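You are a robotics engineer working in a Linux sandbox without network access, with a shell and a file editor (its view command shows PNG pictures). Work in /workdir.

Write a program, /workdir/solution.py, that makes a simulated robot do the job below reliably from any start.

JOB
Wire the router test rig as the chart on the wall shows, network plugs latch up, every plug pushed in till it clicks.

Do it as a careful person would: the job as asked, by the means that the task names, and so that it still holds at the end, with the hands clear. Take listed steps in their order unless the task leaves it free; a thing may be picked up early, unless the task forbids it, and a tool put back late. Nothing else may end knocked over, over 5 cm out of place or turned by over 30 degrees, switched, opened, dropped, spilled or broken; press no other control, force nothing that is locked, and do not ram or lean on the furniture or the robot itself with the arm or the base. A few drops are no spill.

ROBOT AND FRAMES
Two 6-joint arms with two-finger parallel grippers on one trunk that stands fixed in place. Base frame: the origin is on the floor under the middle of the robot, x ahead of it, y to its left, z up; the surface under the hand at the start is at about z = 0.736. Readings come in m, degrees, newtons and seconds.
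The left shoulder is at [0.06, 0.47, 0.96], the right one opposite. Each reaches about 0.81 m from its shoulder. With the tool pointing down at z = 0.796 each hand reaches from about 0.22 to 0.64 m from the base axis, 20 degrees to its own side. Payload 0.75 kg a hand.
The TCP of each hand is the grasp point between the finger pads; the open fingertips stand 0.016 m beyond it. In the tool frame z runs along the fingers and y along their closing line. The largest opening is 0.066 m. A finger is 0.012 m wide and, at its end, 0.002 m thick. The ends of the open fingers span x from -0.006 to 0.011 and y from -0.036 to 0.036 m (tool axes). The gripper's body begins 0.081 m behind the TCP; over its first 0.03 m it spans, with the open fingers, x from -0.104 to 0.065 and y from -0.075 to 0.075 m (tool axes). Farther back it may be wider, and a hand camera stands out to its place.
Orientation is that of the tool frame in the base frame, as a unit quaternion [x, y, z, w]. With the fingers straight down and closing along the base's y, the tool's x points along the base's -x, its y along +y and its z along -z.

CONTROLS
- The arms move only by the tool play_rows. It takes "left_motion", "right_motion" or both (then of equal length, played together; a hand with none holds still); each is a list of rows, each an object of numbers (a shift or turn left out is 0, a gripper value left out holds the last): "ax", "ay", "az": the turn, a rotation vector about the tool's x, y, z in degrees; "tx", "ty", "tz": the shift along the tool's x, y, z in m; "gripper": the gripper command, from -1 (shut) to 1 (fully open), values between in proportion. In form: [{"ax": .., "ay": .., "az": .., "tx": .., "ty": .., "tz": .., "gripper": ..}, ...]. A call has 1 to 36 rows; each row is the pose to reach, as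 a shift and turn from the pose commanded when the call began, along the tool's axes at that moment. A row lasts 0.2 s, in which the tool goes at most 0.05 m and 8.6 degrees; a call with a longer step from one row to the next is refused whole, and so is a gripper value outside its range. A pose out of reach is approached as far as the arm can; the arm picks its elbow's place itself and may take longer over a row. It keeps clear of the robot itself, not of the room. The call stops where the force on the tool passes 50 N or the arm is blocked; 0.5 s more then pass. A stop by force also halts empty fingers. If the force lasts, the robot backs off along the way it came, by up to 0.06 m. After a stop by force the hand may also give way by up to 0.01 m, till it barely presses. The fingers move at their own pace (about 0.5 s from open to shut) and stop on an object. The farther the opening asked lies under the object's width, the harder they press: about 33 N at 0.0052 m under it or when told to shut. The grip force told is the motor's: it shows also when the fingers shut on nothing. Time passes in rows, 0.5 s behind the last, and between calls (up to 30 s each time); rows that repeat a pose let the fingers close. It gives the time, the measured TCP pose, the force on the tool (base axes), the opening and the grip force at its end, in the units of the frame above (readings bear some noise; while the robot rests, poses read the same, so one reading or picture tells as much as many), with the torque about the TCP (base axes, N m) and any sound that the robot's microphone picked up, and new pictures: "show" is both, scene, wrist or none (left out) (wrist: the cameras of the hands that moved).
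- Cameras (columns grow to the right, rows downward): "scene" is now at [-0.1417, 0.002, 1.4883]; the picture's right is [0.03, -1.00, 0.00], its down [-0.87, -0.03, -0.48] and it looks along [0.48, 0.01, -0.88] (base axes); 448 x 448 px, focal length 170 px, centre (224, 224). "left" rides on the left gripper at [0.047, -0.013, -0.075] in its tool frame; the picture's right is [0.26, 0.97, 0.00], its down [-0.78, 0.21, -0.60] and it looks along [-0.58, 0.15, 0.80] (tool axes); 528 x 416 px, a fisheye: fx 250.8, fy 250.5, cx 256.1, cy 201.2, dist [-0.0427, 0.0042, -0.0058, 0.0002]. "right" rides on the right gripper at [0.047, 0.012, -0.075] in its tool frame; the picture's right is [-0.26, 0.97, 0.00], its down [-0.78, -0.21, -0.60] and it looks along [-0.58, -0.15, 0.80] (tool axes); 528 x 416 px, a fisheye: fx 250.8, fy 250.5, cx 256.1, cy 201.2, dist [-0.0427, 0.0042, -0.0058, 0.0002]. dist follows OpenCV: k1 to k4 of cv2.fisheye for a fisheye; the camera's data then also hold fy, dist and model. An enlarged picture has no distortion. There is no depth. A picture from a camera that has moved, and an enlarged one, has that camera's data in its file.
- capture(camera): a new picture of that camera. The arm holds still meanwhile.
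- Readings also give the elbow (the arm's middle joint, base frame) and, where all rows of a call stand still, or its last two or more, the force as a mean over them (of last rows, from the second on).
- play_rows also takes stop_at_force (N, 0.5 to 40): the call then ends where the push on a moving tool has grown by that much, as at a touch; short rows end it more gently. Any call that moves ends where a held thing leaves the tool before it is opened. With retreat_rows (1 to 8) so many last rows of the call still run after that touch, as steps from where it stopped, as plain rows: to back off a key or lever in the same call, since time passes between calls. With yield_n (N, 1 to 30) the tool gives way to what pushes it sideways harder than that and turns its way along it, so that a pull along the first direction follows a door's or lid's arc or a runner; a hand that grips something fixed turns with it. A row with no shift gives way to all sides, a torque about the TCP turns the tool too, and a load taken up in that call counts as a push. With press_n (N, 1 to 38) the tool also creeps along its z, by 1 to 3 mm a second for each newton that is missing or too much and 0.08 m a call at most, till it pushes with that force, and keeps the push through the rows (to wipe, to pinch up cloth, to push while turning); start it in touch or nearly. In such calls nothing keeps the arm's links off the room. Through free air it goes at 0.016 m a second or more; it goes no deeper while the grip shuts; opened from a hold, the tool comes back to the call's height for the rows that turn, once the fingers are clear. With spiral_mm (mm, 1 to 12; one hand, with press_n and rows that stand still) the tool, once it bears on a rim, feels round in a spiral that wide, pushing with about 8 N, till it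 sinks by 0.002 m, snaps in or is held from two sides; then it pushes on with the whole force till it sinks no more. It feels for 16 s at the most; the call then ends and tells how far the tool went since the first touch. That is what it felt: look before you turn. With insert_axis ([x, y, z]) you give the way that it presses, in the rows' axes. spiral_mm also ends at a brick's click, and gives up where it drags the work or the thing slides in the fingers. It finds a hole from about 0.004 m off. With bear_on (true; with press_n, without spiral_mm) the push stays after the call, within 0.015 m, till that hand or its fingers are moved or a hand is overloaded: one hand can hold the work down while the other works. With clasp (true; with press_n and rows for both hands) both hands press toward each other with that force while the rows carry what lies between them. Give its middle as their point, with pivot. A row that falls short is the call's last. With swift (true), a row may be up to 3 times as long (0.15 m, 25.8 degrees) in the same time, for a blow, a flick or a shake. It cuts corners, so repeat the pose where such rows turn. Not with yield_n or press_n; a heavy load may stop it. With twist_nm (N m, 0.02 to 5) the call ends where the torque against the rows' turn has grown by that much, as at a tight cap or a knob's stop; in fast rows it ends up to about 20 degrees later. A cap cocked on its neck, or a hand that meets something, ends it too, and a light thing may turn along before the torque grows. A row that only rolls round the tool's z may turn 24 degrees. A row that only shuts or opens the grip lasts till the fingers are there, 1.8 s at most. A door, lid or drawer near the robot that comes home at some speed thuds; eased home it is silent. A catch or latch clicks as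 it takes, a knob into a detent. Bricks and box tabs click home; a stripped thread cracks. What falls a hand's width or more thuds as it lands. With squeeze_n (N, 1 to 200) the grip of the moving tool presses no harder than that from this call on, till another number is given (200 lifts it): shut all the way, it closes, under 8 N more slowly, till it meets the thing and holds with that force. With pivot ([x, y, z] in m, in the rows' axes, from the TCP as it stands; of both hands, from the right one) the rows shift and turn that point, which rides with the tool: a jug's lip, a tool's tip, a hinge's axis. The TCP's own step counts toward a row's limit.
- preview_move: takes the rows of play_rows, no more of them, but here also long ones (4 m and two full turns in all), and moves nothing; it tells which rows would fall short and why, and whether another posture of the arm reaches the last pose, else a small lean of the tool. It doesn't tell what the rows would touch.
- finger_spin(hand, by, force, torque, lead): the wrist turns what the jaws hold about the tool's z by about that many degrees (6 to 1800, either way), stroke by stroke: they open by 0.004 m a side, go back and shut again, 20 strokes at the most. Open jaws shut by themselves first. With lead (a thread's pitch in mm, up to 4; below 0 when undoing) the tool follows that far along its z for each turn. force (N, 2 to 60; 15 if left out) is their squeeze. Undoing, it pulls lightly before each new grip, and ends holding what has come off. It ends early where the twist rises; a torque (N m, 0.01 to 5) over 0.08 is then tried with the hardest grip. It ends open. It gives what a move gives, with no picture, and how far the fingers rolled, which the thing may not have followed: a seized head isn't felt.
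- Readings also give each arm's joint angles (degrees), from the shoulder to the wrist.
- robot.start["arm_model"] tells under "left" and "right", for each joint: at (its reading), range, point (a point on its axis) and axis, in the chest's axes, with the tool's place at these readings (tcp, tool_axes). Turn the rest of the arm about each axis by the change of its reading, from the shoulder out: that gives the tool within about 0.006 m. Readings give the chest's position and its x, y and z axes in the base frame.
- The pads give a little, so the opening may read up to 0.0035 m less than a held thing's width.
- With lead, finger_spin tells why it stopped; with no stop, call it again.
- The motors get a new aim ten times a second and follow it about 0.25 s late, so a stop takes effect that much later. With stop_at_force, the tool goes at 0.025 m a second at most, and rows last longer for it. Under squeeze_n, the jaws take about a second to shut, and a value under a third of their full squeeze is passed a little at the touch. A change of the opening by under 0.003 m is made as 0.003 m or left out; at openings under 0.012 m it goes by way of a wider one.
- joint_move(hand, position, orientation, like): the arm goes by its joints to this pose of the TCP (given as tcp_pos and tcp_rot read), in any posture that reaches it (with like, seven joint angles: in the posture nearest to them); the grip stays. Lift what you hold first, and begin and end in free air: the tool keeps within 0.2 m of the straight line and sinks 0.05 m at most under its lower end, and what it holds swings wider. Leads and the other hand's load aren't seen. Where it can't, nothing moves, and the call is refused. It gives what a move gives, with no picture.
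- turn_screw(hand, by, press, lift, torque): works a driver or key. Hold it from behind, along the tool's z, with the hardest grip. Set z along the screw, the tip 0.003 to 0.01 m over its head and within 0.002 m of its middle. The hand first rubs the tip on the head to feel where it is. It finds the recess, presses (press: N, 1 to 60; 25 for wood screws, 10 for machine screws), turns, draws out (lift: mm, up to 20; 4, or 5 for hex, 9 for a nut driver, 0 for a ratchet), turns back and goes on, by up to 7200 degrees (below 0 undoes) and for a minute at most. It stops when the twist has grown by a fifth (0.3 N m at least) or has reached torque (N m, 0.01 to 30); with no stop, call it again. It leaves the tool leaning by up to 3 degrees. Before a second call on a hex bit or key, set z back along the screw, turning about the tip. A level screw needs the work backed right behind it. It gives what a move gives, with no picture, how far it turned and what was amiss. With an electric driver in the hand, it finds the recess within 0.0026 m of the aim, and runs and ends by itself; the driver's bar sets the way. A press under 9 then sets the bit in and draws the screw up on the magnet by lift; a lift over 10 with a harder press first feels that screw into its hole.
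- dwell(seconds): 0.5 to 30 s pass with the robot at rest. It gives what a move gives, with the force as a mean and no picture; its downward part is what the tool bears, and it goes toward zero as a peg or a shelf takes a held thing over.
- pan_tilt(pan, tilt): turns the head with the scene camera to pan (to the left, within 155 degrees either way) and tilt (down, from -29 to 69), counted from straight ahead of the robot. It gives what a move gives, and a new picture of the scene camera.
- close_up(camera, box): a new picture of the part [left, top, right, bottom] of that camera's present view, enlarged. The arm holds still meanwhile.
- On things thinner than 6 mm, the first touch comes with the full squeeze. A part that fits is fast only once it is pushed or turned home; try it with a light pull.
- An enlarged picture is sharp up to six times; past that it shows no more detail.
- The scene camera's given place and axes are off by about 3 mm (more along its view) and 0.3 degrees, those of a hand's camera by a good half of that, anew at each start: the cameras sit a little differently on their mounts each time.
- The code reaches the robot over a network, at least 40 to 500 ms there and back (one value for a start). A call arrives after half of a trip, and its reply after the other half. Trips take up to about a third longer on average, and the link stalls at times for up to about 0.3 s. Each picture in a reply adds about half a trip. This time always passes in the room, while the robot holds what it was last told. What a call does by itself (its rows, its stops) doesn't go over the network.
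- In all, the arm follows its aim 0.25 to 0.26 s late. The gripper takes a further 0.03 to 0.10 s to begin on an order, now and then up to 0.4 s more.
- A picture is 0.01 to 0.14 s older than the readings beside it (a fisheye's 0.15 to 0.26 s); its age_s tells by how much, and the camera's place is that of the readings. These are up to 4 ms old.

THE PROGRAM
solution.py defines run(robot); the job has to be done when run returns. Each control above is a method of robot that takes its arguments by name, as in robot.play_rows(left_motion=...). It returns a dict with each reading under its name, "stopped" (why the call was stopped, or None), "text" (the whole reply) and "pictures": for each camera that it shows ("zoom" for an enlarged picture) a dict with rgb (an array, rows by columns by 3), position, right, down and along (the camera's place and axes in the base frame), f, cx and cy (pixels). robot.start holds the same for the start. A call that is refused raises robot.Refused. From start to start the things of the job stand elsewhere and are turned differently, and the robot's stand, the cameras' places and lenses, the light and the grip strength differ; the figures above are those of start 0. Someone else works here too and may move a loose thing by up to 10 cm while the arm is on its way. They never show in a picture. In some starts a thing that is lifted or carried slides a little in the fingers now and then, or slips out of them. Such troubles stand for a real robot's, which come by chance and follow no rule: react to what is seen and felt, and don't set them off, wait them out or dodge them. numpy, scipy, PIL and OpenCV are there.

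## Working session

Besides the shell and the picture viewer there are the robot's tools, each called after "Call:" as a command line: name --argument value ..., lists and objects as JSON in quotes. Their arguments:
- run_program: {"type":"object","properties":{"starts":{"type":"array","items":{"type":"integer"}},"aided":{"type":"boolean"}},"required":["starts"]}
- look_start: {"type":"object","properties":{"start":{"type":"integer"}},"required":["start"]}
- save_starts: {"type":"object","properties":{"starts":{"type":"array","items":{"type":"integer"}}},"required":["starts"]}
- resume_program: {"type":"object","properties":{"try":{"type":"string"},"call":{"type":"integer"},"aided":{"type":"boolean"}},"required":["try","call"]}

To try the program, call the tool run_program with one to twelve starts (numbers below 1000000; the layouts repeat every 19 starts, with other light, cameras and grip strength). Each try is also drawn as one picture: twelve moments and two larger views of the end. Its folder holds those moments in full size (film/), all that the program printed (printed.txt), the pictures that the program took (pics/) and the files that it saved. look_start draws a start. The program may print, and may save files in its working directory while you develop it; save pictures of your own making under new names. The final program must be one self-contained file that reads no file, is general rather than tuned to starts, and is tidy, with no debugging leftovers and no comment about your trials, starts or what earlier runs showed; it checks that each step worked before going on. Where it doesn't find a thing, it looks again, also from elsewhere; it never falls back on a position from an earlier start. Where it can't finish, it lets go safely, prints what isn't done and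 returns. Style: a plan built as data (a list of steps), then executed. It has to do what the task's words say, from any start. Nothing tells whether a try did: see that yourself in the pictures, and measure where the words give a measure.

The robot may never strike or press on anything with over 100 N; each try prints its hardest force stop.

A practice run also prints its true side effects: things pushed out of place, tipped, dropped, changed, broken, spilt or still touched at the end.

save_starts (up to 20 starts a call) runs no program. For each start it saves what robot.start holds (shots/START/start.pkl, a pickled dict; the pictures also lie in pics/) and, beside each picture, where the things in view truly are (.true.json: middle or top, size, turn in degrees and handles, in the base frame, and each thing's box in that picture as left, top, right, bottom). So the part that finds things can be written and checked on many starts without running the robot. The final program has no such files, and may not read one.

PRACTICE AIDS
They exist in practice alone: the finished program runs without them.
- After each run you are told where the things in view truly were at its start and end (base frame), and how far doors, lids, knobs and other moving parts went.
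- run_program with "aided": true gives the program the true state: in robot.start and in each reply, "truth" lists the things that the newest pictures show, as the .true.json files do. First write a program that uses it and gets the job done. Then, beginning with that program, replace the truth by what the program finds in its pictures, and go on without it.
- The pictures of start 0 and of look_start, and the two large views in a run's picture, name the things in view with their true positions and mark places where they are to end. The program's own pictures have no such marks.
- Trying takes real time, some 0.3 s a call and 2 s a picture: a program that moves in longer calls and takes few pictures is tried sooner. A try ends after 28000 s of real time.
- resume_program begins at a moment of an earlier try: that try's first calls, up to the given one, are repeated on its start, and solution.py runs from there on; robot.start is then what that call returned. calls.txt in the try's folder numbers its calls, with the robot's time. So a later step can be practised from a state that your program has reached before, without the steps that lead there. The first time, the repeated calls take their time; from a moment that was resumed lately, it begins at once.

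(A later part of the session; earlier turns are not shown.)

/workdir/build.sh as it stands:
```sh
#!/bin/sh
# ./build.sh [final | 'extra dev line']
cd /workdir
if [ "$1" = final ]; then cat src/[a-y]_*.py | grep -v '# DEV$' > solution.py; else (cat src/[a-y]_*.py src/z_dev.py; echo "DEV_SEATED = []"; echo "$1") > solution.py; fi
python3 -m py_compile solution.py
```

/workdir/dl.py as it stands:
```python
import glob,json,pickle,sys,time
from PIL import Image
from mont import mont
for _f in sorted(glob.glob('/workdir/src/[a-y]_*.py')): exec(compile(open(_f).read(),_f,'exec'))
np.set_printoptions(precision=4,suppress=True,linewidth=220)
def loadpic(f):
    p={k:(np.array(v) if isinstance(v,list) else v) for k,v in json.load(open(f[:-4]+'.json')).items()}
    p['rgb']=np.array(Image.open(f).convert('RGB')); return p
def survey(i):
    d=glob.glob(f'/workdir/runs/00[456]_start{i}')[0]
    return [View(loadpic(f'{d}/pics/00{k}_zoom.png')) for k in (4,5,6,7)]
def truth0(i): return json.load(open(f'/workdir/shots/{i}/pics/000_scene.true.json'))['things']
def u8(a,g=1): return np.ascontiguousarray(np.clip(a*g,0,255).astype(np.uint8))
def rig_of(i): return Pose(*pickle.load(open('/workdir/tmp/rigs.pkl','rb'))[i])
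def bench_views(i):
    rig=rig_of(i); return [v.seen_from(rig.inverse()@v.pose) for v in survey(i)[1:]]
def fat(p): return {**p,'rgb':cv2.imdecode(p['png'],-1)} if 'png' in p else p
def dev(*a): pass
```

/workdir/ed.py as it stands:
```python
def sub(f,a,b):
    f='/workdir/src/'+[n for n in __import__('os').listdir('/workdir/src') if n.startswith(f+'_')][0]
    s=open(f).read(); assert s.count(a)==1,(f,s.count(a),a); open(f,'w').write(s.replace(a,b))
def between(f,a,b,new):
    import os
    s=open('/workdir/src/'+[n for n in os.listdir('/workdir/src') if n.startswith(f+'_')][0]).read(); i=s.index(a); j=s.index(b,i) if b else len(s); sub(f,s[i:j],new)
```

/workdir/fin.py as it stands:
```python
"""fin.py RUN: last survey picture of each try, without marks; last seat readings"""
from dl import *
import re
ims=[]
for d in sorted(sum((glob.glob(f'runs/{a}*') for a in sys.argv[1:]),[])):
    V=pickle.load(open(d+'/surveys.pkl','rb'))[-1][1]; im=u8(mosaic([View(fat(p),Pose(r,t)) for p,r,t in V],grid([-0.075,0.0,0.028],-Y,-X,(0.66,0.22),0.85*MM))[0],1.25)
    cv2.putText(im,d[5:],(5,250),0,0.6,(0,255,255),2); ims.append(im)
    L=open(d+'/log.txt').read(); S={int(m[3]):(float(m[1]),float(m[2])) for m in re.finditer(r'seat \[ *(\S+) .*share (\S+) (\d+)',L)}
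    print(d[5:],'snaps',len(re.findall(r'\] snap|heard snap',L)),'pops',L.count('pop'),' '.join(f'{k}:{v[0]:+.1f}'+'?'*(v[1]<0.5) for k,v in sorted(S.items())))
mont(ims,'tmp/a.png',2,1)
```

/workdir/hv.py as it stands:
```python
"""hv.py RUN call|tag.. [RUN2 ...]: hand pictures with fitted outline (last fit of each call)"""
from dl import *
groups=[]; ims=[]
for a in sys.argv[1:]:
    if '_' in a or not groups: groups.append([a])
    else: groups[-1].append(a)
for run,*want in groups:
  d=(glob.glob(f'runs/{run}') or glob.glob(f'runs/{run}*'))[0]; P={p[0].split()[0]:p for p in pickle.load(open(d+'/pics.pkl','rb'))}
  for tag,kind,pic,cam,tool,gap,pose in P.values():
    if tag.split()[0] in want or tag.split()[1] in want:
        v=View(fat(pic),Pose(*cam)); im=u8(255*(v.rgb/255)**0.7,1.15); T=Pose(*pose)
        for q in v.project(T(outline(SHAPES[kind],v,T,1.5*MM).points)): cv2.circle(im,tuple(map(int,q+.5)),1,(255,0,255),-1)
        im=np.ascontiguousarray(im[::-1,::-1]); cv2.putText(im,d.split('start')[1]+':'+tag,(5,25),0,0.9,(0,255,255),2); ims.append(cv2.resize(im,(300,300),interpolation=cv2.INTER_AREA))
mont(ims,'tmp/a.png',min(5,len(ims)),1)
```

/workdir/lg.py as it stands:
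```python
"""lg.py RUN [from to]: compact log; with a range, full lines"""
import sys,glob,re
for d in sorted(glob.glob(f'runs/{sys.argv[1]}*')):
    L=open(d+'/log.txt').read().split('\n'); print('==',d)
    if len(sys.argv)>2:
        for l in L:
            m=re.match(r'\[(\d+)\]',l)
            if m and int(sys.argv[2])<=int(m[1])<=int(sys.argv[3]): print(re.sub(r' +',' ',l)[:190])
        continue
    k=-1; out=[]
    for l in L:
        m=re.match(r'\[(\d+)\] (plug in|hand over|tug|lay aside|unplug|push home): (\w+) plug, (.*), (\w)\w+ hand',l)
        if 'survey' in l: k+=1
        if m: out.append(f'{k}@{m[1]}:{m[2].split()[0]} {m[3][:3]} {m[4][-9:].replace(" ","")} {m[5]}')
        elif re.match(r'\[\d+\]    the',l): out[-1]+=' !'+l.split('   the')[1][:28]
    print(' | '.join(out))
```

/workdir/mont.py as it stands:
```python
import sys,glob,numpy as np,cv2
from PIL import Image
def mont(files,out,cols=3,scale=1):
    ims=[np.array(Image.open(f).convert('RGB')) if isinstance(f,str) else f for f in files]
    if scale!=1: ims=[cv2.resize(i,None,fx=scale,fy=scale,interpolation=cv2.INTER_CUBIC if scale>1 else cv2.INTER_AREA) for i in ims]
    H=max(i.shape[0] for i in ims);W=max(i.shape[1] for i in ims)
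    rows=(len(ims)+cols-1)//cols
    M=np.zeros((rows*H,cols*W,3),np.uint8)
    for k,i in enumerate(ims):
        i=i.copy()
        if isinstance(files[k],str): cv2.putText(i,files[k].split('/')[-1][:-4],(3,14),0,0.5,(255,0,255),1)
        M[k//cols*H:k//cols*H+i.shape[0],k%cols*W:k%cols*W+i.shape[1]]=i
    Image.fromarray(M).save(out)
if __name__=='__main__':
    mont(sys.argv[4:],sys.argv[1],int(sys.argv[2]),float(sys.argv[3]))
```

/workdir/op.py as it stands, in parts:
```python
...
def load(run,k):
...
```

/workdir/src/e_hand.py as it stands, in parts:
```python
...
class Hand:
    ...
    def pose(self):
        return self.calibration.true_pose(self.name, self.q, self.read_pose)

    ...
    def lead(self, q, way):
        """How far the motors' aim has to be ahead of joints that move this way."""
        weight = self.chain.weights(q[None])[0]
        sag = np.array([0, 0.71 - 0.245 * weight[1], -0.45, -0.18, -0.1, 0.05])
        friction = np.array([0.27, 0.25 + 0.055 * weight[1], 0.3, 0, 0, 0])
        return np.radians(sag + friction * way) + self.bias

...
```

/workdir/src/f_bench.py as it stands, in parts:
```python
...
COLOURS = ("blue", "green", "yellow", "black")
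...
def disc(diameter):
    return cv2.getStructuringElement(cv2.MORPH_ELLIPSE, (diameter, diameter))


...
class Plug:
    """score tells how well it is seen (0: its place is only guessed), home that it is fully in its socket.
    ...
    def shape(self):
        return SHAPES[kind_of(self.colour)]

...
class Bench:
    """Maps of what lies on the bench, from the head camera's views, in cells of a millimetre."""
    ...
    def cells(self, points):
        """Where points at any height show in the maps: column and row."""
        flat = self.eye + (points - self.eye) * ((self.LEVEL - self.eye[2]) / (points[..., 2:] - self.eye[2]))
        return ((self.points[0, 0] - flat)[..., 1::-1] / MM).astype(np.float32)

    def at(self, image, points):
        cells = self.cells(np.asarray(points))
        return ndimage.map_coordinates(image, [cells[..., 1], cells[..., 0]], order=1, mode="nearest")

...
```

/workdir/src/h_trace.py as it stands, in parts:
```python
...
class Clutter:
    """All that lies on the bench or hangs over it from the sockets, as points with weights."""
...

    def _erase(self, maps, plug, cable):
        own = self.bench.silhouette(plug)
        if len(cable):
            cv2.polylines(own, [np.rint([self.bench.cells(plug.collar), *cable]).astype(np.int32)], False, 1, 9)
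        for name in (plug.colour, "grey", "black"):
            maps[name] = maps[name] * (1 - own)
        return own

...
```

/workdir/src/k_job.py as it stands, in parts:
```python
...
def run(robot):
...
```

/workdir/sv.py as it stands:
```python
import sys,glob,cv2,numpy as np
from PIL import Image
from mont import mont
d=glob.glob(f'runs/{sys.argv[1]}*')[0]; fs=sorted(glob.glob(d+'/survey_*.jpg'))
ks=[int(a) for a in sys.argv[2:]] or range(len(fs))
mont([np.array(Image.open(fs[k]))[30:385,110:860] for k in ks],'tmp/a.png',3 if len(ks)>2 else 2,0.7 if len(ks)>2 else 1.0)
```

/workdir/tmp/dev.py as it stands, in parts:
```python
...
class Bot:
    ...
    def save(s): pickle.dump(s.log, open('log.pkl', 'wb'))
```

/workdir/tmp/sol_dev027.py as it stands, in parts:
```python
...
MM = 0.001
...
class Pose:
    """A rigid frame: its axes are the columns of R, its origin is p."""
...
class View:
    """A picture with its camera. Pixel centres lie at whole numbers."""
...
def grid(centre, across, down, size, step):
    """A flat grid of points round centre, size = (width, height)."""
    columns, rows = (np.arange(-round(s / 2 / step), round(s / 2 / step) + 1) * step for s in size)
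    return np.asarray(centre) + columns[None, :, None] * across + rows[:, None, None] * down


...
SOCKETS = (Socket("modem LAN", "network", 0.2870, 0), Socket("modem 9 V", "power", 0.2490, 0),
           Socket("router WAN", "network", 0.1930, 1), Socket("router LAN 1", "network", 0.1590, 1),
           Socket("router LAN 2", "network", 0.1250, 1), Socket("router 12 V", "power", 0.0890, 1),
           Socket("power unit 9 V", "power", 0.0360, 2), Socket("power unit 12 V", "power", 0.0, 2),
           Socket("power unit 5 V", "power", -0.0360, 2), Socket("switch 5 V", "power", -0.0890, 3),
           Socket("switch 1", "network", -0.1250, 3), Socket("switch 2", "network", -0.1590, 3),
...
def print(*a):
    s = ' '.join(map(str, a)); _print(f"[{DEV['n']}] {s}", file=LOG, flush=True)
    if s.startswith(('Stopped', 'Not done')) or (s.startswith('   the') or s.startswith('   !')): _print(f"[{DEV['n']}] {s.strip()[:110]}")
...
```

```bash
cd /workdir; cp -r src old/src_029; python3 fin.py 029; python3 lg.py 029; cp tmp/a.png tmp/fin.png; python3 sv.py 029_start47
```

```text
029_start38 snaps 12 pops 0 0:-0.2 1:+1.4 2:+0.0 4:+0.2 5:+0.1 6:+1.3 7:+1.0 8:+1.2 9:+1.9 10:-0.3 12:+0.6 13:-1.5
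029_start42 snaps 12 pops 0 0:-0.4 1:+1.9 2:+0.7 4:+0.3 5:+1.5 6:+1.1 7:+0.8 8:-1.9 9:+0.8 10:+0.1 12:-0.1 13:+0.1
029_start43 snaps 12 pops 0 0:-0.6 1:-0.1 2:-0.7 4:-0.5 5:+0.6 6:+0.2 7:-0.7 8:+0.2 9:+0.9 10:-0.5 12:-0.7 13:-0.2
029_start47 snaps 10 pops 0 0:+0.7 1:+1.7 2:+0.9 4:-0.1 5:-0.3 6:+0.1 7:+1.0 10:-0.2 12:-0.3 13:-1.5
029_start49 snaps 12 pops 0 0:-0.7 1:+0.7 2:+0.2 4:+0.0 5:+0.1 6:+0.5 7:+0.2 8:+0.9 9:+1.6 10:-0.1 12:-0.4 13:-0.1
029_start50 snaps 12 pops 0 0:+0.2 1:+0.5 2:+0.1 4:+0.2 5:+1.2 6:+0.5 7:+1.4 8:+2.5 9:+2.4 10:-0.2 12:-0.1 13:-0.3
== runs/029_start38
0@51:plug bla uter12V l | 1@79:plug bla unit12V l | 2@111:plug blu modemLAN l | 3@141:plug blu outerWAN l | 4@169:plug bla unit9V l | 5@196:plug bla modem9V l | 6@223:plug yel switch1 r | 7@252:plug yel terLAN2 l | 8@284:plug bla unit5V r | 9@315:plug bla witch5V r | 10@344:plug gre switch3 r | 11@374:plug gre ationLAN r
== runs/029_start42
0@51:plug gre switch3 r | 1@78:plug gre ationLAN r | 2@106:plug bla unit12V l | 3@136:plug bla uter12V l | 4@166:lay bla modem9V l | 5@185:plug blu modemLAN l | 6@213:tug blu outerWAN l | 7@226:lay bla modem9V l | 8@247:plug blu outerWAN l | 9@274:plug bla unit9V l | 10@302:plug bla modem9V l | 11@330:lay bla unit5V l | 12@348:plug yel switch1 l | 13@387:tug yel terLAN2 l | 14@400:plug yel terLAN2 l | 15@428:plug bla unit5V l | 16@456:plug bla witch5V l ! plug lies otherwise than it | 17@466:plug bla witch5V l
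== runs/029_start43
0@51:plug gre ationLAN r | 1@78:plug gre switch3 r | 2@106:plug blu modemLAN l | 3@135:plug blu outerWAN l | 4@166:plug bla unit9V l | 5@196:plug bla modem9V l | 6@224:lay yel terLAN2 l | 7@241:plug bla unit12V l | 8@268:plug bla uter12V l | 9@298:plug yel switch1 r | 10@331:tug yel terLAN2 l | 11@348:plug yel terLAN2 l | 12@381:plug bla unit5V r | 13@410:plug bla witch5V r
== runs/029_start47
0@51:plug blu outerWAN l | 1@83:plug blu modemLAN l | 2@111:plug bla modem9V l | 3@141:plug bla unit9V l | 4@170:plug bla unit12V r ! plug is not fully in power  | 5@203:push bla unit12V r | 6@220:tug bla uter12V l | 7@234:plug bla uter12V l | 8@262:plug gre ationLAN r | 9@292:plug gre switch3 r | 10@320:lay bla witch5V r | 11@337:plug yel switch1 r ! fingers came down on someth | 12@351:plug yel switch1 r ! plug is not fully in switch | 13@382:push yel switch1 r | 14@402:hand yel terLAN2 r | 15@420:plug yel terLAN2 l
== runs/029_start49
0@51:plug bla unit12V l | 1@79:tug bla uter12V l | 2@92:plug bla uter12V l | 3@120:lay bla witch5V r | 4@139:plug gre switch3 r | 5@167:plug gre ationLAN r | 6@196:lay bla modem9V l | 7@217:plug blu modemLAN l | 8@246:plug blu outerWAN l | 9@273:plug bla unit9V l | 10@301:tug bla modem9V l | 11@314:plug bla modem9V l | 12@343:lay bla unit5V r | 13@362:plug yel switch1 r ! plug is not fully in switch | 14@394:push yel switch1 r | 15@412:tug yel terLAN2 l | 16@427:lay bla unit5V r | 17@447:plug yel terLAN2 l | 18@478:plug bla witch5V r | 19@509:plug bla unit5V l
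== runs/029_start50
0@51:plug gre ationLAN r | 1@78:plug gre switch3 r | 2@105:plug blu outerWAN l | 3@134:plug blu modemLAN l | 4@162:plug bla modem9V l | 5@190:lay bla uter12V l ! plug lies otherwise than it | 6@200:lay bla uter12V l | 7@218:plug bla unit9V l | 8@245:plug bla unit12V l | 9@274:plug bla uter12V l ! plug lies otherwise than it | 10@283:tug bla uter12V l ! fingers don't hold the cabl | 11@295:plug bla uter12V l ! plug lies otherwise than it | 12@304:plug bla uter12V l | 13@334:lay bla witch5V r | 14@353:plug yel switch1 r | 15@394:plug yel terLAN2 l | 16@423:plug bla unit5V r | 17@453:plug bla witch5V r
```

View /workdir/tmp/fin.png

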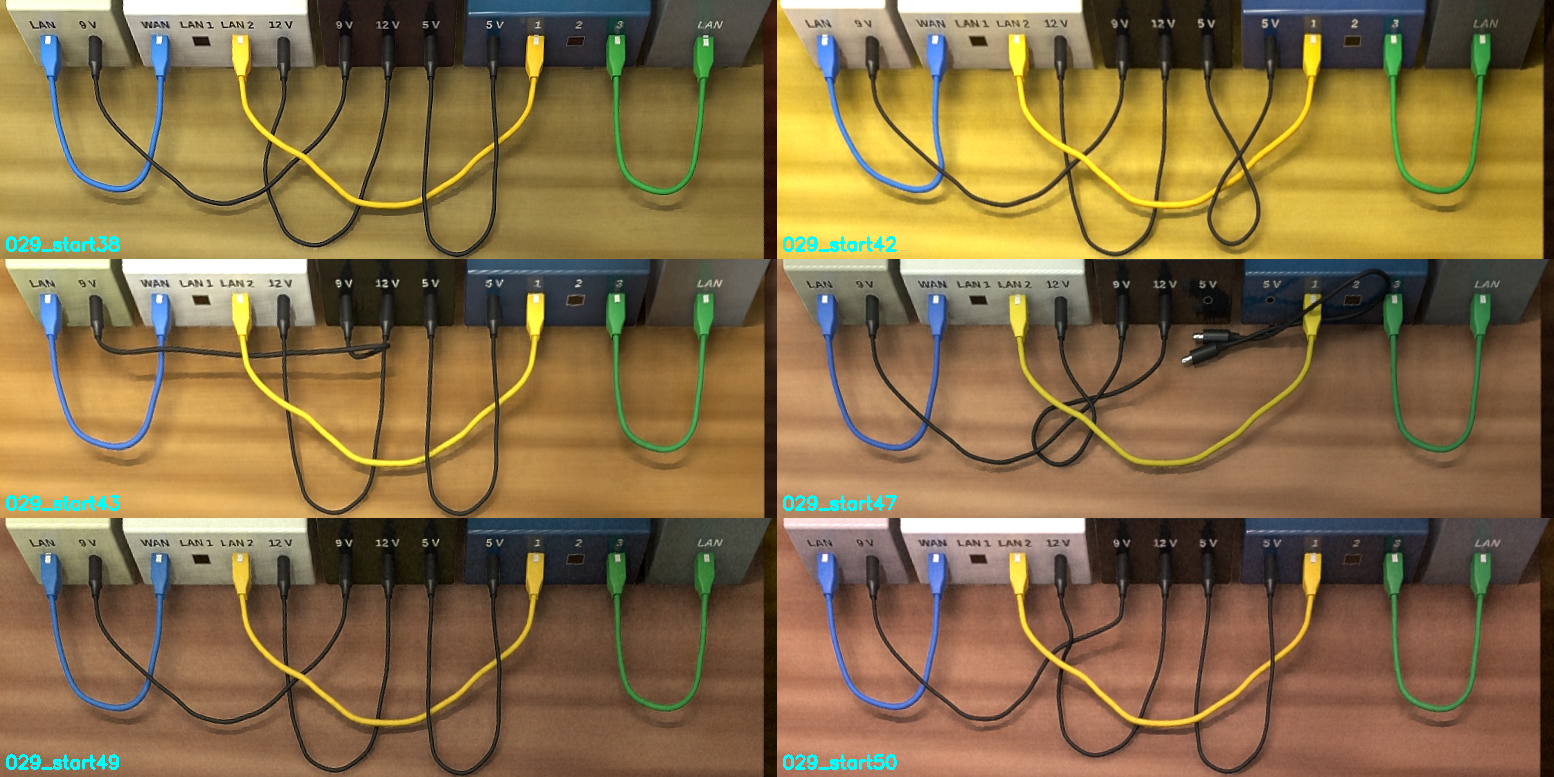

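View /workdir/tmp/a.png

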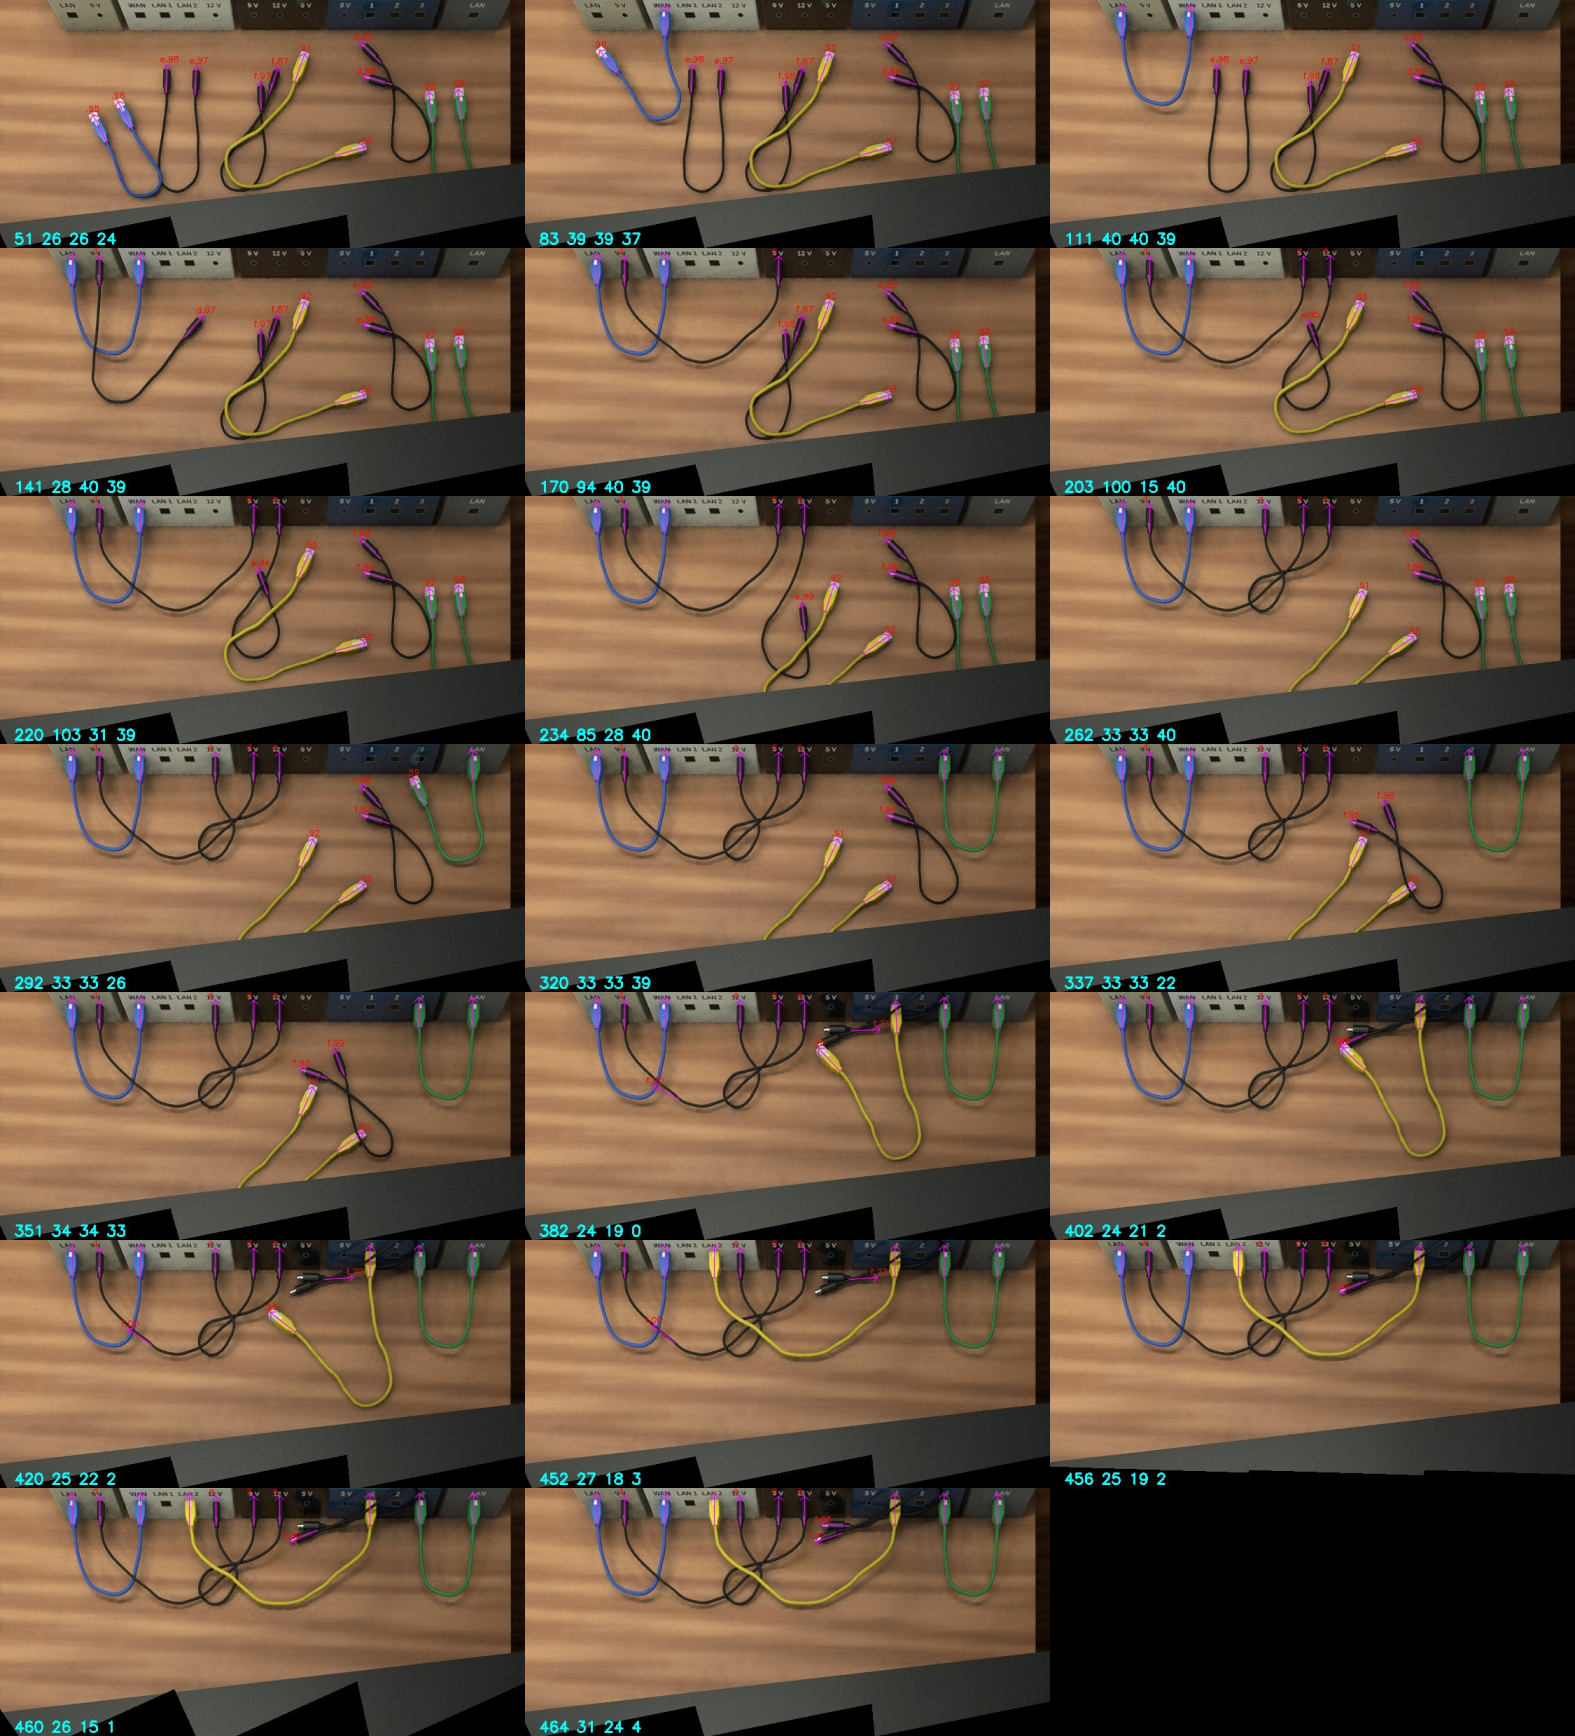

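```bash
cd /workdir && python3 lg.py 029_start47 320 382 | cut -c1-170; grep "\[3[35][17]\]       at" runs/029_start47/log.txt | rev | cut -c1-20 | rev; python3 hv.py 029_start47 340 341 354 355 360 361 362 363 364 365 375; sed -n 1,45p src/b_rig.py
```

```text
== runs/029_start47
[320] survey [33, 33, 39] 0 unseen
[320] lay aside: black plug, switch 5 V, right hand
[320] at [ -20.7 -115.9 5.1] [42.2 0.8 -0. ] tilt 18 skew 0 grip 22 open 25 [(9, 'l', 0.6), (10, 'p', 4.5), (4, 'p', 8.5), (9, 'p', 14.4), (8, 'p', 17.4)] 
[322] spot [ -19.2 -116.2 3.4] [43.2 -0.3 0. ] share 0.83 gap 32.1
[324] low [-0.2 -1.7 -0.6] force [-7.5 -6.3 12.1]
[325] shut [ 2.8 -2.3 -0.6] gap 9.6
[327] gauge [ -22.5 -117.1 28.4] [42.6 -0.2 -0.3] share 0.82 gap 9.6
[337] survey [33, 33, 22] 0 unseen
[337] plug in: yellow plug, switch 1, right hand
[337] at [-162.5 -119. 5.9] [-54.3 0.1 0.3] tilt 25 skew 0 grip 28 open 28 [(10, 'p', 1.4), (4, 'p', 4.7), (9, 'p', 14.0), (8, 'p', 14.3)] back out
[339] spot [-161.3 -118.2 4.7] [-53.9 -0.4 -0. ] share 0.90 gap 31.5
[344] low [-0.4 -1.8 26.2] force [-3.6 -7.5 3.4]
[344] the fingers came down on something
[351] survey [34, 34, 33] 0 unseen
[351] plug in: yellow plug, switch 1, right hand
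[351] at [-161.3 -118.2 4.7] [-53.9 -0.4 -0. ] tilt 18 skew 0 grip 28 open 28 [(10, 'p', 3.5), (4, 'p', 5.4), (9, 'p', 14.1), (8, 'p', 14.4)] back out
[354] spot [-161.2 -117.7 5.1] [-53.9 -0.4 0.2] share 0.90 gap 31.5
[356] low [ 1.2 0.8 -0.6] force [-4.9 -8.7 7.7]
[357] shut [-0. 0.4 -0.6] gap 12.9
[360] gauge [-151.7 -131. 24.5] [-54.3 -0.3 0.6] share 0.88 gap 12.9
[360] latch 0.28
[363] gauge [ -16.6 -126.4 23.9] [ 0.1 0.1 -0.5] share 0.83 gap 12.9
[363] socket 0.86 [-0.3 0.5]
[363] held [-26.7 0.4 21.1] room 8.3
[370] press [ 1.2 0.4 -0.4] -> [ 8. 0.6 -1. ] None ): it sank and bears again, or is held fro
[371] press [ 8. 0.6 -1. ] -> [11.2 -0.2 -5.8] None ): it sank and bears again, or is held fro
[372] press [11.2 -0.2 -5.8] -> [13.9 -0.8 -5.5] None ): it sank and bears again, or is held fro
[375] seat [-5.4 -1. 0.3] [ 2.9 -1. -0.1] share 0.74 10
[375] the plug is not fully in switch 1
[382] survey [24, 19, 0] 0 unseen
[382] push home: yellow plug, switch 1, right hand
[382] at [ 7.6 -126. 28.3] [ 2.9 -1. -0.1] tilt 25 skew 0 grip 44 open 24 [(10, 'p', -19.9), (4, 'h', -4.8)] 


# ---------------------------------------------------------------- the rig

@dataclass(frozen=True)
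class Device:
    left: float
    right: float
    height: float
    shade: float


@dataclass(frozen=True)
class Socket:
    name: str
    kind: str
    y: float
    device: int

    @property
    def centre(self):
        return np.array([0.0, self.y, SOCKET_HEIGHT])


SOCKET_HEIGHT = 28 * MM
DEVICES = (Device(0.310, 0.226, 0.060, 0.85), Device(0.216, 0.066, 0.056, 0.9),
           Device(0.056, -0.056, 0.072, 0.2), Device(-0.066, -0.216, 0.056, 0.28),
           Device(-0.226, -0.310, 0.110, 0.42))
SOCKETS = (Socket("modem LAN", "network", 0.2870, 0), Socket("modem 9 V", "power", 0.2490, 0),
           Socket("router WAN", "network", 0.1930, 1), Socket("router LAN 1", "network", 0.1590, 1),
           Socket("router LAN 2", "network", 0.1250, 1), Socket("router 12 V", "power", 0.0890, 1),
           Socket("power unit 9 V", "power", 0.0360, 2), Socket("power unit 12 V", "power", 0.0, 2),
           Socket("power unit 5 V", "power", -0.0360, 2), Socket("switch 5 V", "power", -0.0890, 3),
           Socket("switch 1", "network", -0.1250, 3), Socket("switch 2", "network", -0.1590, 3),
           Socket("switch 3", "network", -0.1930, 3), Socket("disk station LAN", "network", -0.2680, 4))
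LABEL_HEIGHT = 44.5 * MM
NETWORK_MOUTH = (6.6 * MM, 4.8 * MM)
POWER_MOUTH = 3.3 * MM
MOUTH_RIM = 0.6 * MM
BENCH_GUESS = 0.736


def outside_mouth(socket, points):
    """How far points of the front face lie outside a socket's mouth."""
    off = np.abs(points[..., 1:] - socket.centre[1:])bash: rev: command not found
bash: rev: command not found
```

View /workdir/tmp/a.png

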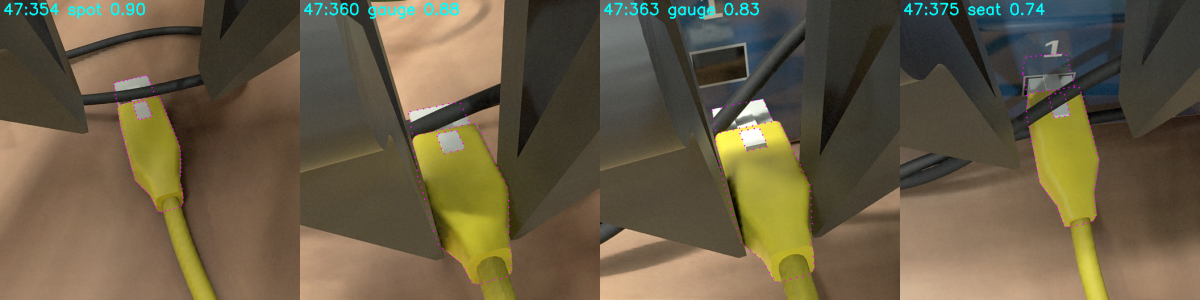

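```bash
cd /workdir && grep -h -A2 "timeout" runs/029_*/log.txt | cut -c1-330 | head -4;  grep -h -B1 -A2 "timeout" runs/029_*/log.txt | sed 's/timeout.*\[/timeout [/; s/stopped in row/row/; s/(the readings.*one//; s/  */ /g' | cut -c1-150 | head -40; grep -h " stop " runs/029_*/log.txt | cut -c1-120
```

```text
[192]       timeout clock: 399.8 left_tcp_pos: [0.2178, 0.4797, 1.0947] left_tcp_rot: [-0.001, 1.0, 0.001, -0.009] left_wrist_force: [-1.4, 1.0, -0.9] left_mean force: [-1.11, -0.04, -1.24] left_ft_torque: [0.01, -0.11, -0.01] left_finger_gap: 0.0498 left_grip_force: 0.1 left_joint angles: [-3.2, -36.9, 0.0, 115.6, -0. [-21.4  -
[193]       stop stopped in row 3 (right hand): the force on the tool changed by as much as was asked; the commanded pose now lies on the row's line, as far along as the tool got
[193]       end push stopped in row 3 (right hand): the force on the tool changed by as much as was asked; the commanded pose now lies on the row's line, as far along as the tool got [-1.2 -2.5 -2.8]
--
[192] press [ 7.8 0.1 -0.7] -> [16.9 1.8 6.9] None 
[192] timeout [-21.4 -6.8 -13.5]
[193] stop row 3 (right hand): the force on the tool changed by as much as was asked; the commanded pose now lies on the row's line, as far along as t
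[193] end push row 3 (right hand): the force on the tool changed by as much as was asked; the commanded pose now lies on the row's line, as far along 
--
[390] press [ 4.7 0.6 -1. ] -> [ 6. 3.9 -2.7] None 
[390] timeout [-15.9 0.1 2.3]
[391] stop row 3 (right hand): the force on the tool changed by as much as was asked; the commanded pose now lies on the row's line, as far along as t
[391] end push row 3 (right hand): the force on the tool changed by as much as was asked; the commanded pose now lies on the row's line, as far along 
--
[381] press [ 9.9 0.5 -1.3] -> [10.3 3.4 -3.9] None 
[381] timeout [-34.6 -16.2 -0.6]
[382] stop row 2 (right hand): the force on the tool changed by as much as was asked; the commanded pose now lies on the row's line, as far along as t
[382] end push row 2 (right hand): the force on the tool changed by as much as was asked; the commanded pose now lies on the row's line, as far along 
--
[383] press [10.2 0.8 -3.4] -> [10.6 5.2 -5.8] None 
[383] timeout [-9.6 14.5 -5. ]
[384] stop row 3 (right hand): the force on the tool changed by as much as was asked; the commanded pose now lies on the row's line, as far along as t
[384] end push row 3 (right hand): the force on the tool changed by as much as was asked; the commanded pose now lies on the row's line, as far along 
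--
[322] press [ 1. -0.1 -0.1] -> [ 7. -0.8 -0.2] None 
[322] timeout [-24.2 20.8 3.7]
[323] stop row 3 (left hand): the force on the tool changed by as much as was asked; the commanded pose now lies on the row's line, as far along as th
[323] end push row 3 (left hand): the force on the tool changed by as much as was asked; the commanded pose now lies on the row's line, as far along a
--
[372] press [0.6 1.7 0. ] -> [ 1. 6.6 -3.1] None 
[372] timeout [-11.8 10.5 -2.8]
[373] stop row 2 (right hand): the force on the tool changed by as much as was asked; the commanded pose now lies on the row's line, as far along as t
[373] end push row 2 (right hand): the force on the tool changed by as much as was asked; the commanded pose now lies on the row's line, as far along 
[193]       stop stopped in row 3 (right hand): the force on the tool changed by as much as was asked; the commanded pos
[391]       stop stopped in row 3 (right hand): the force on the tool changed by as much as was asked; the commanded pos
[382]       stop stopped in row 2 (right hand): the force on the tool changed by as much as was asked; the commanded pos
[384]       stop stopped in row 3 (right hand): the force on the tool changed by as much as was asked; the commanded pos
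[323]       stop stopped in row 3 (left hand): the force on the tool changed by as much as was asked; the commanded pose
[373]       stop stopped in row 2 (right hand): the force on the tool changed by as much as was asked; the commanded pos
```

```bash
cd /workdir && python3 - <<'EOF'
import re,glob,subprocess
args=[]
for d in sorted(glob.glob('runs/02[279]_*')):
    L=open(d+'/log.txt').read().split('\n'); calls=[]
    for i,l in enumerate(L):
        if l.endswith('back out'):
            got=[]
            for m in L[i+1:i+9]:
                if 'survey' in m: break
                if (' spot ' in m or ' gauge ' in m) and len(got)<2: got.append(m[1:m.index(']')])
            if len(got)==2: calls+=got
            print(d,l[:6],got)
    if calls: args+=[d[5:]]+calls
subprocess.run(['python3','hv.py']+args)
from PIL import Image
im=Image.open('tmp/a.png'); im.resize((im.width*3//4,im.height*3//4)).save('tmp/a.png')
EOF
cat op.py
```

```text
runs/022_start10 [265]  ['267', '276']
runs/022_start11 [363]  ['365', '374']
runs/022_start23 [482]  ['484', '490']
runs/022_start23 [609]  ['611']
runs/022_start8 [504]  ['508', '514']
runs/027_start32 [373]  ['376', '382']
runs/027_start33 [304]  ['307', '315']
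runs/027_start35 [472]  ['474', '480']
runs/027_start36 [292]  ['294', '301']
runs/027_start36 [325]  ['329', '336']
runs/027_start36 [383]  ['386', '395']
runs/029_start42 [400]  ['402', '408']
runs/029_start43 [348]  ['352', '361']
runs/029_start47 [337]  ['339']
runs/029_start47 [351]  ['354', '360']
runs/029_start49 [314]  ['316', '323']
runs/029_start49 [447]  ['449', '458']
"""offline planner: op.py RUN k [k..]"""
from dl import *
np.set_printoptions(precision=1,suppress=True)
def fmt(T): return f'{(T.p*1000).round(1)} {Rotation.from_matrix(T.R).as_euler("ZYX",degrees=True).round(1)}'
def dev_survey(job): pass
import dl; dl.dev_survey=dev_survey
class R: start=pickle.load(open('shots/0/start.pkl','rb')); Refused=KeyError
def load(run,k):
    d=glob.glob(f'runs/{run}*')[0]; S=pickle.load(open(d+'/surveys.pkl','rb')); job=Job(R)
    try: _,job.calibration.values,r,p=pickle.load(open(d+'/cal.pkl','rb')); job.calibration.first_rig=Pose(r,p)
    except FileNotFoundError: job.calibration.first_rig=rig_of(int(d.split('start')[1])%19)
    job.connections=[Connection(c,(SOCKETS[a],SOCKETS[b])) for c,a,b in [('yellow',4,10),('black',8,9),('black',1,6),('black',5,7),('green',12,13),('blue',0,2)]]
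    job.planner=Planner(job.hands,job.connections); n,V,P=S[k][:3]
    job.plugs=[Plug(c,Pose(r,t),s,None if so is None else SOCKETS[so],so is not None) for c,r,t,s,so in P]
    job.bonds={frozenset(job.plugs[i] for i in l):min(m/2,14) for l,m in S[k][3] if None not in l and m<1e9}
    job.rig_views=lambda *a: [View(fat(p),Pose(r,t)) for p,r,t in V]
    return job
if __name__=='__main__':
  ims=[]
  for k in map(int,sys.argv[2:]):
    job=load(sys.argv[1],k); t0=time.time(); job.survey(); t1=time.time(); plan=job.planner.plan(job.bench,job.leads); print(k,'time',round(t1-t0,1),round(time.time()-t1,1),[round(l.margin) for l in job.leads if l.margin<1e9])
    B=job.bench; im=u8(B.rgb,1.2)
    for q in job.planner.clutter.hanging: cv2.circle(im,tuple(map(int,B.cells(q*[1,1,0]+B.LEVEL*Z))),1,(255,255,255),-1)
    for s in plan[:4]:
        print('  ',s.action,s.plug.colour,SOCKETS.index(s.socket),s.hold.hand.name,round(np.degrees(s.hold.tilt)),round(np.degrees(s.hold.skew)),round(s.hold.grip*1000),round(s.hold.opening*1000),s.hold.back_out,round(float(s.cost),1),fmt(s.plug.pose),round(float(s.plug.score),2))
        cv2.putText(im,f'{SOCKETS.index(s.socket)}{s.action[0]}',tuple(map(int,B.cells(s.plug.pose.p))),0,0.45,(255,0,0),1)
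        if s.action=='tug': cv2.arrowedLine(im,tuple(map(int,B.cells(s.place.p))),tuple(map(int,B.cells(s.place.p+s.pull))),(255,0,255),1,cv2.LINE_AA)
        if s.action in ('hand over','lay aside'): T=job.planner.free_place(s); cv2.arrowedLine(im,tuple(map(int,B.cells(T(-0.04*X)))),tuple(map(int,B.cells(T.p))),(0,255,255),1,cv2.LINE_AA)
    ims.append(im[30:410,110:860])
  mont(ims,'tmp/a.png',2,1.1)
```

View /workdir/tmp/a.png

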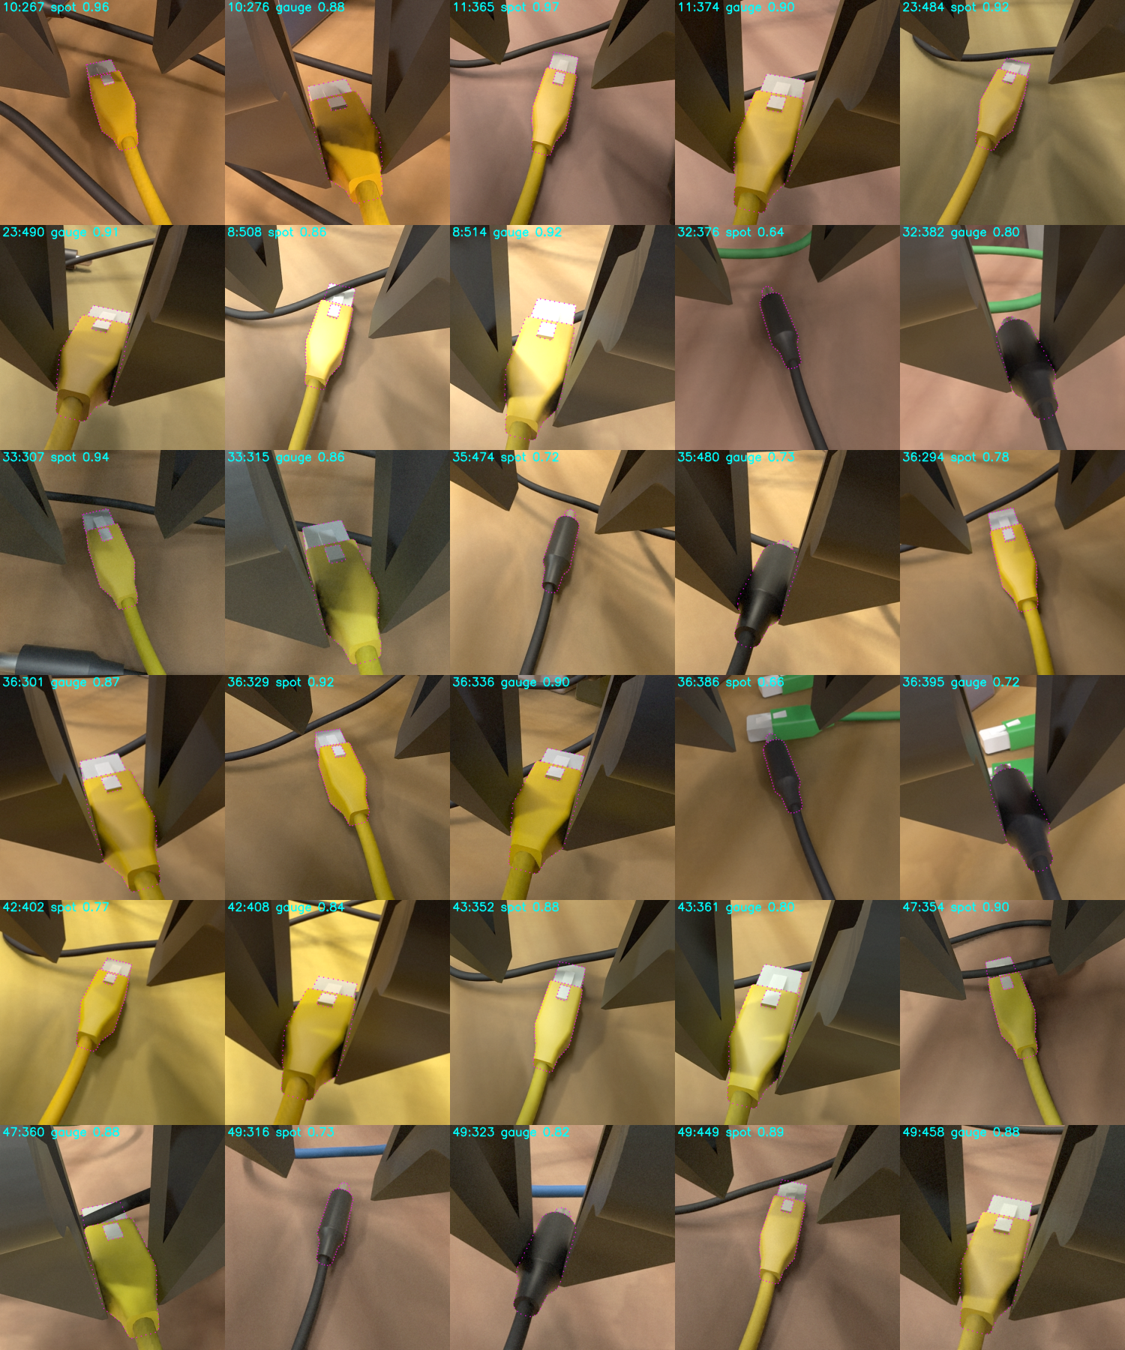

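```bash
cd /workdir && python3 - <<'EOF'
from ed import sub, between
sub('h','''    def _erase(self''','''    def buried(self, plug):
        """How plainly a loose cable of another colour lies across a plug, up to 1."""
        top = plug.pose(grid([-18 * MM, 0, plug.shape.height / 2], X, Y, (32 * MM, 6 * MM), MM))
        return max(self.bench.at(self.maps[colour], top).max(1).min() for colour in COLOURS if colour != plug.colour)

    def strays(self, plugs):
        """Places that show a lead's colour and belong to no other lead."""
        colour, maps = plugs[0].colour, dict(self.maps)
        for other, cable in self.cables.items():
            if other.score and other not in plugs:
                self._erase(maps, other, cable)
        _, patches, sizes, _ = cv2.connectedComponentsWithStats(((maps[colour] > 0.5) & self.bench.working_area).astype(np.uint8))
        inner = cv2.erode(((patches > 0) & (sizes[patches, cv2.CC_STAT_AREA] > 120)).astype(np.uint8), disc(3)) > 0
        return self.bench.points[::4, ::4][inner[::4, ::4]]

    def _erase(self''')
EOF
./build.sh; cat > tmp/b1.py <<'EOF'
from dl import *
ims=[]
for d in sorted(glob.glob('runs/02[79]_*')):
    S=pickle.load(open(d+'/surveys.pkl','rb')); out=[]
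    for k,(n,V,P,Ls) in enumerate(S):
        if k%2 and '47' not in d: continue
        B=Bench([View(fat(p),Pose(r,t)) for p,r,t in V])
        plugs=[Plug(c,Pose(r,t),s,None if so is None else SOCKETS[so],so is not None) for c,r,t,s,so in P]
        mates={plugs[a]:plugs[b] for l,m in Ls for a,b in (l,l[::-1])}
        C=Clutter(B,mates)
        for p in plugs:
            if not p.socket and p.score and C.buried(p)>0.15:
                c=B.cells(p.middle).astype(int); im=np.pad(u8(B.rgb,1.2),((40,40),(40,40),(0,0)))[c[1]:c[1]+80,c[0]:c[0]+80]; im=cv2.resize(im,(160,160)); cv2.putText(im,f'{d[-2:]}:{k} {p.colour[:3]} {C.buried(p):.1f}',(2,14),0,0.5,(0,255,255),1); ims.append(im)
print(len(ims)); mont(ims[:40],'tmp/a.png',8,1)
EOF
time PYTHONPATH=$PYTHONPATH:/workdir python3 tmp/b1.py
```

```text
2
real	2m6.390s
user	2m5.072s
sys	0m1.605s
```

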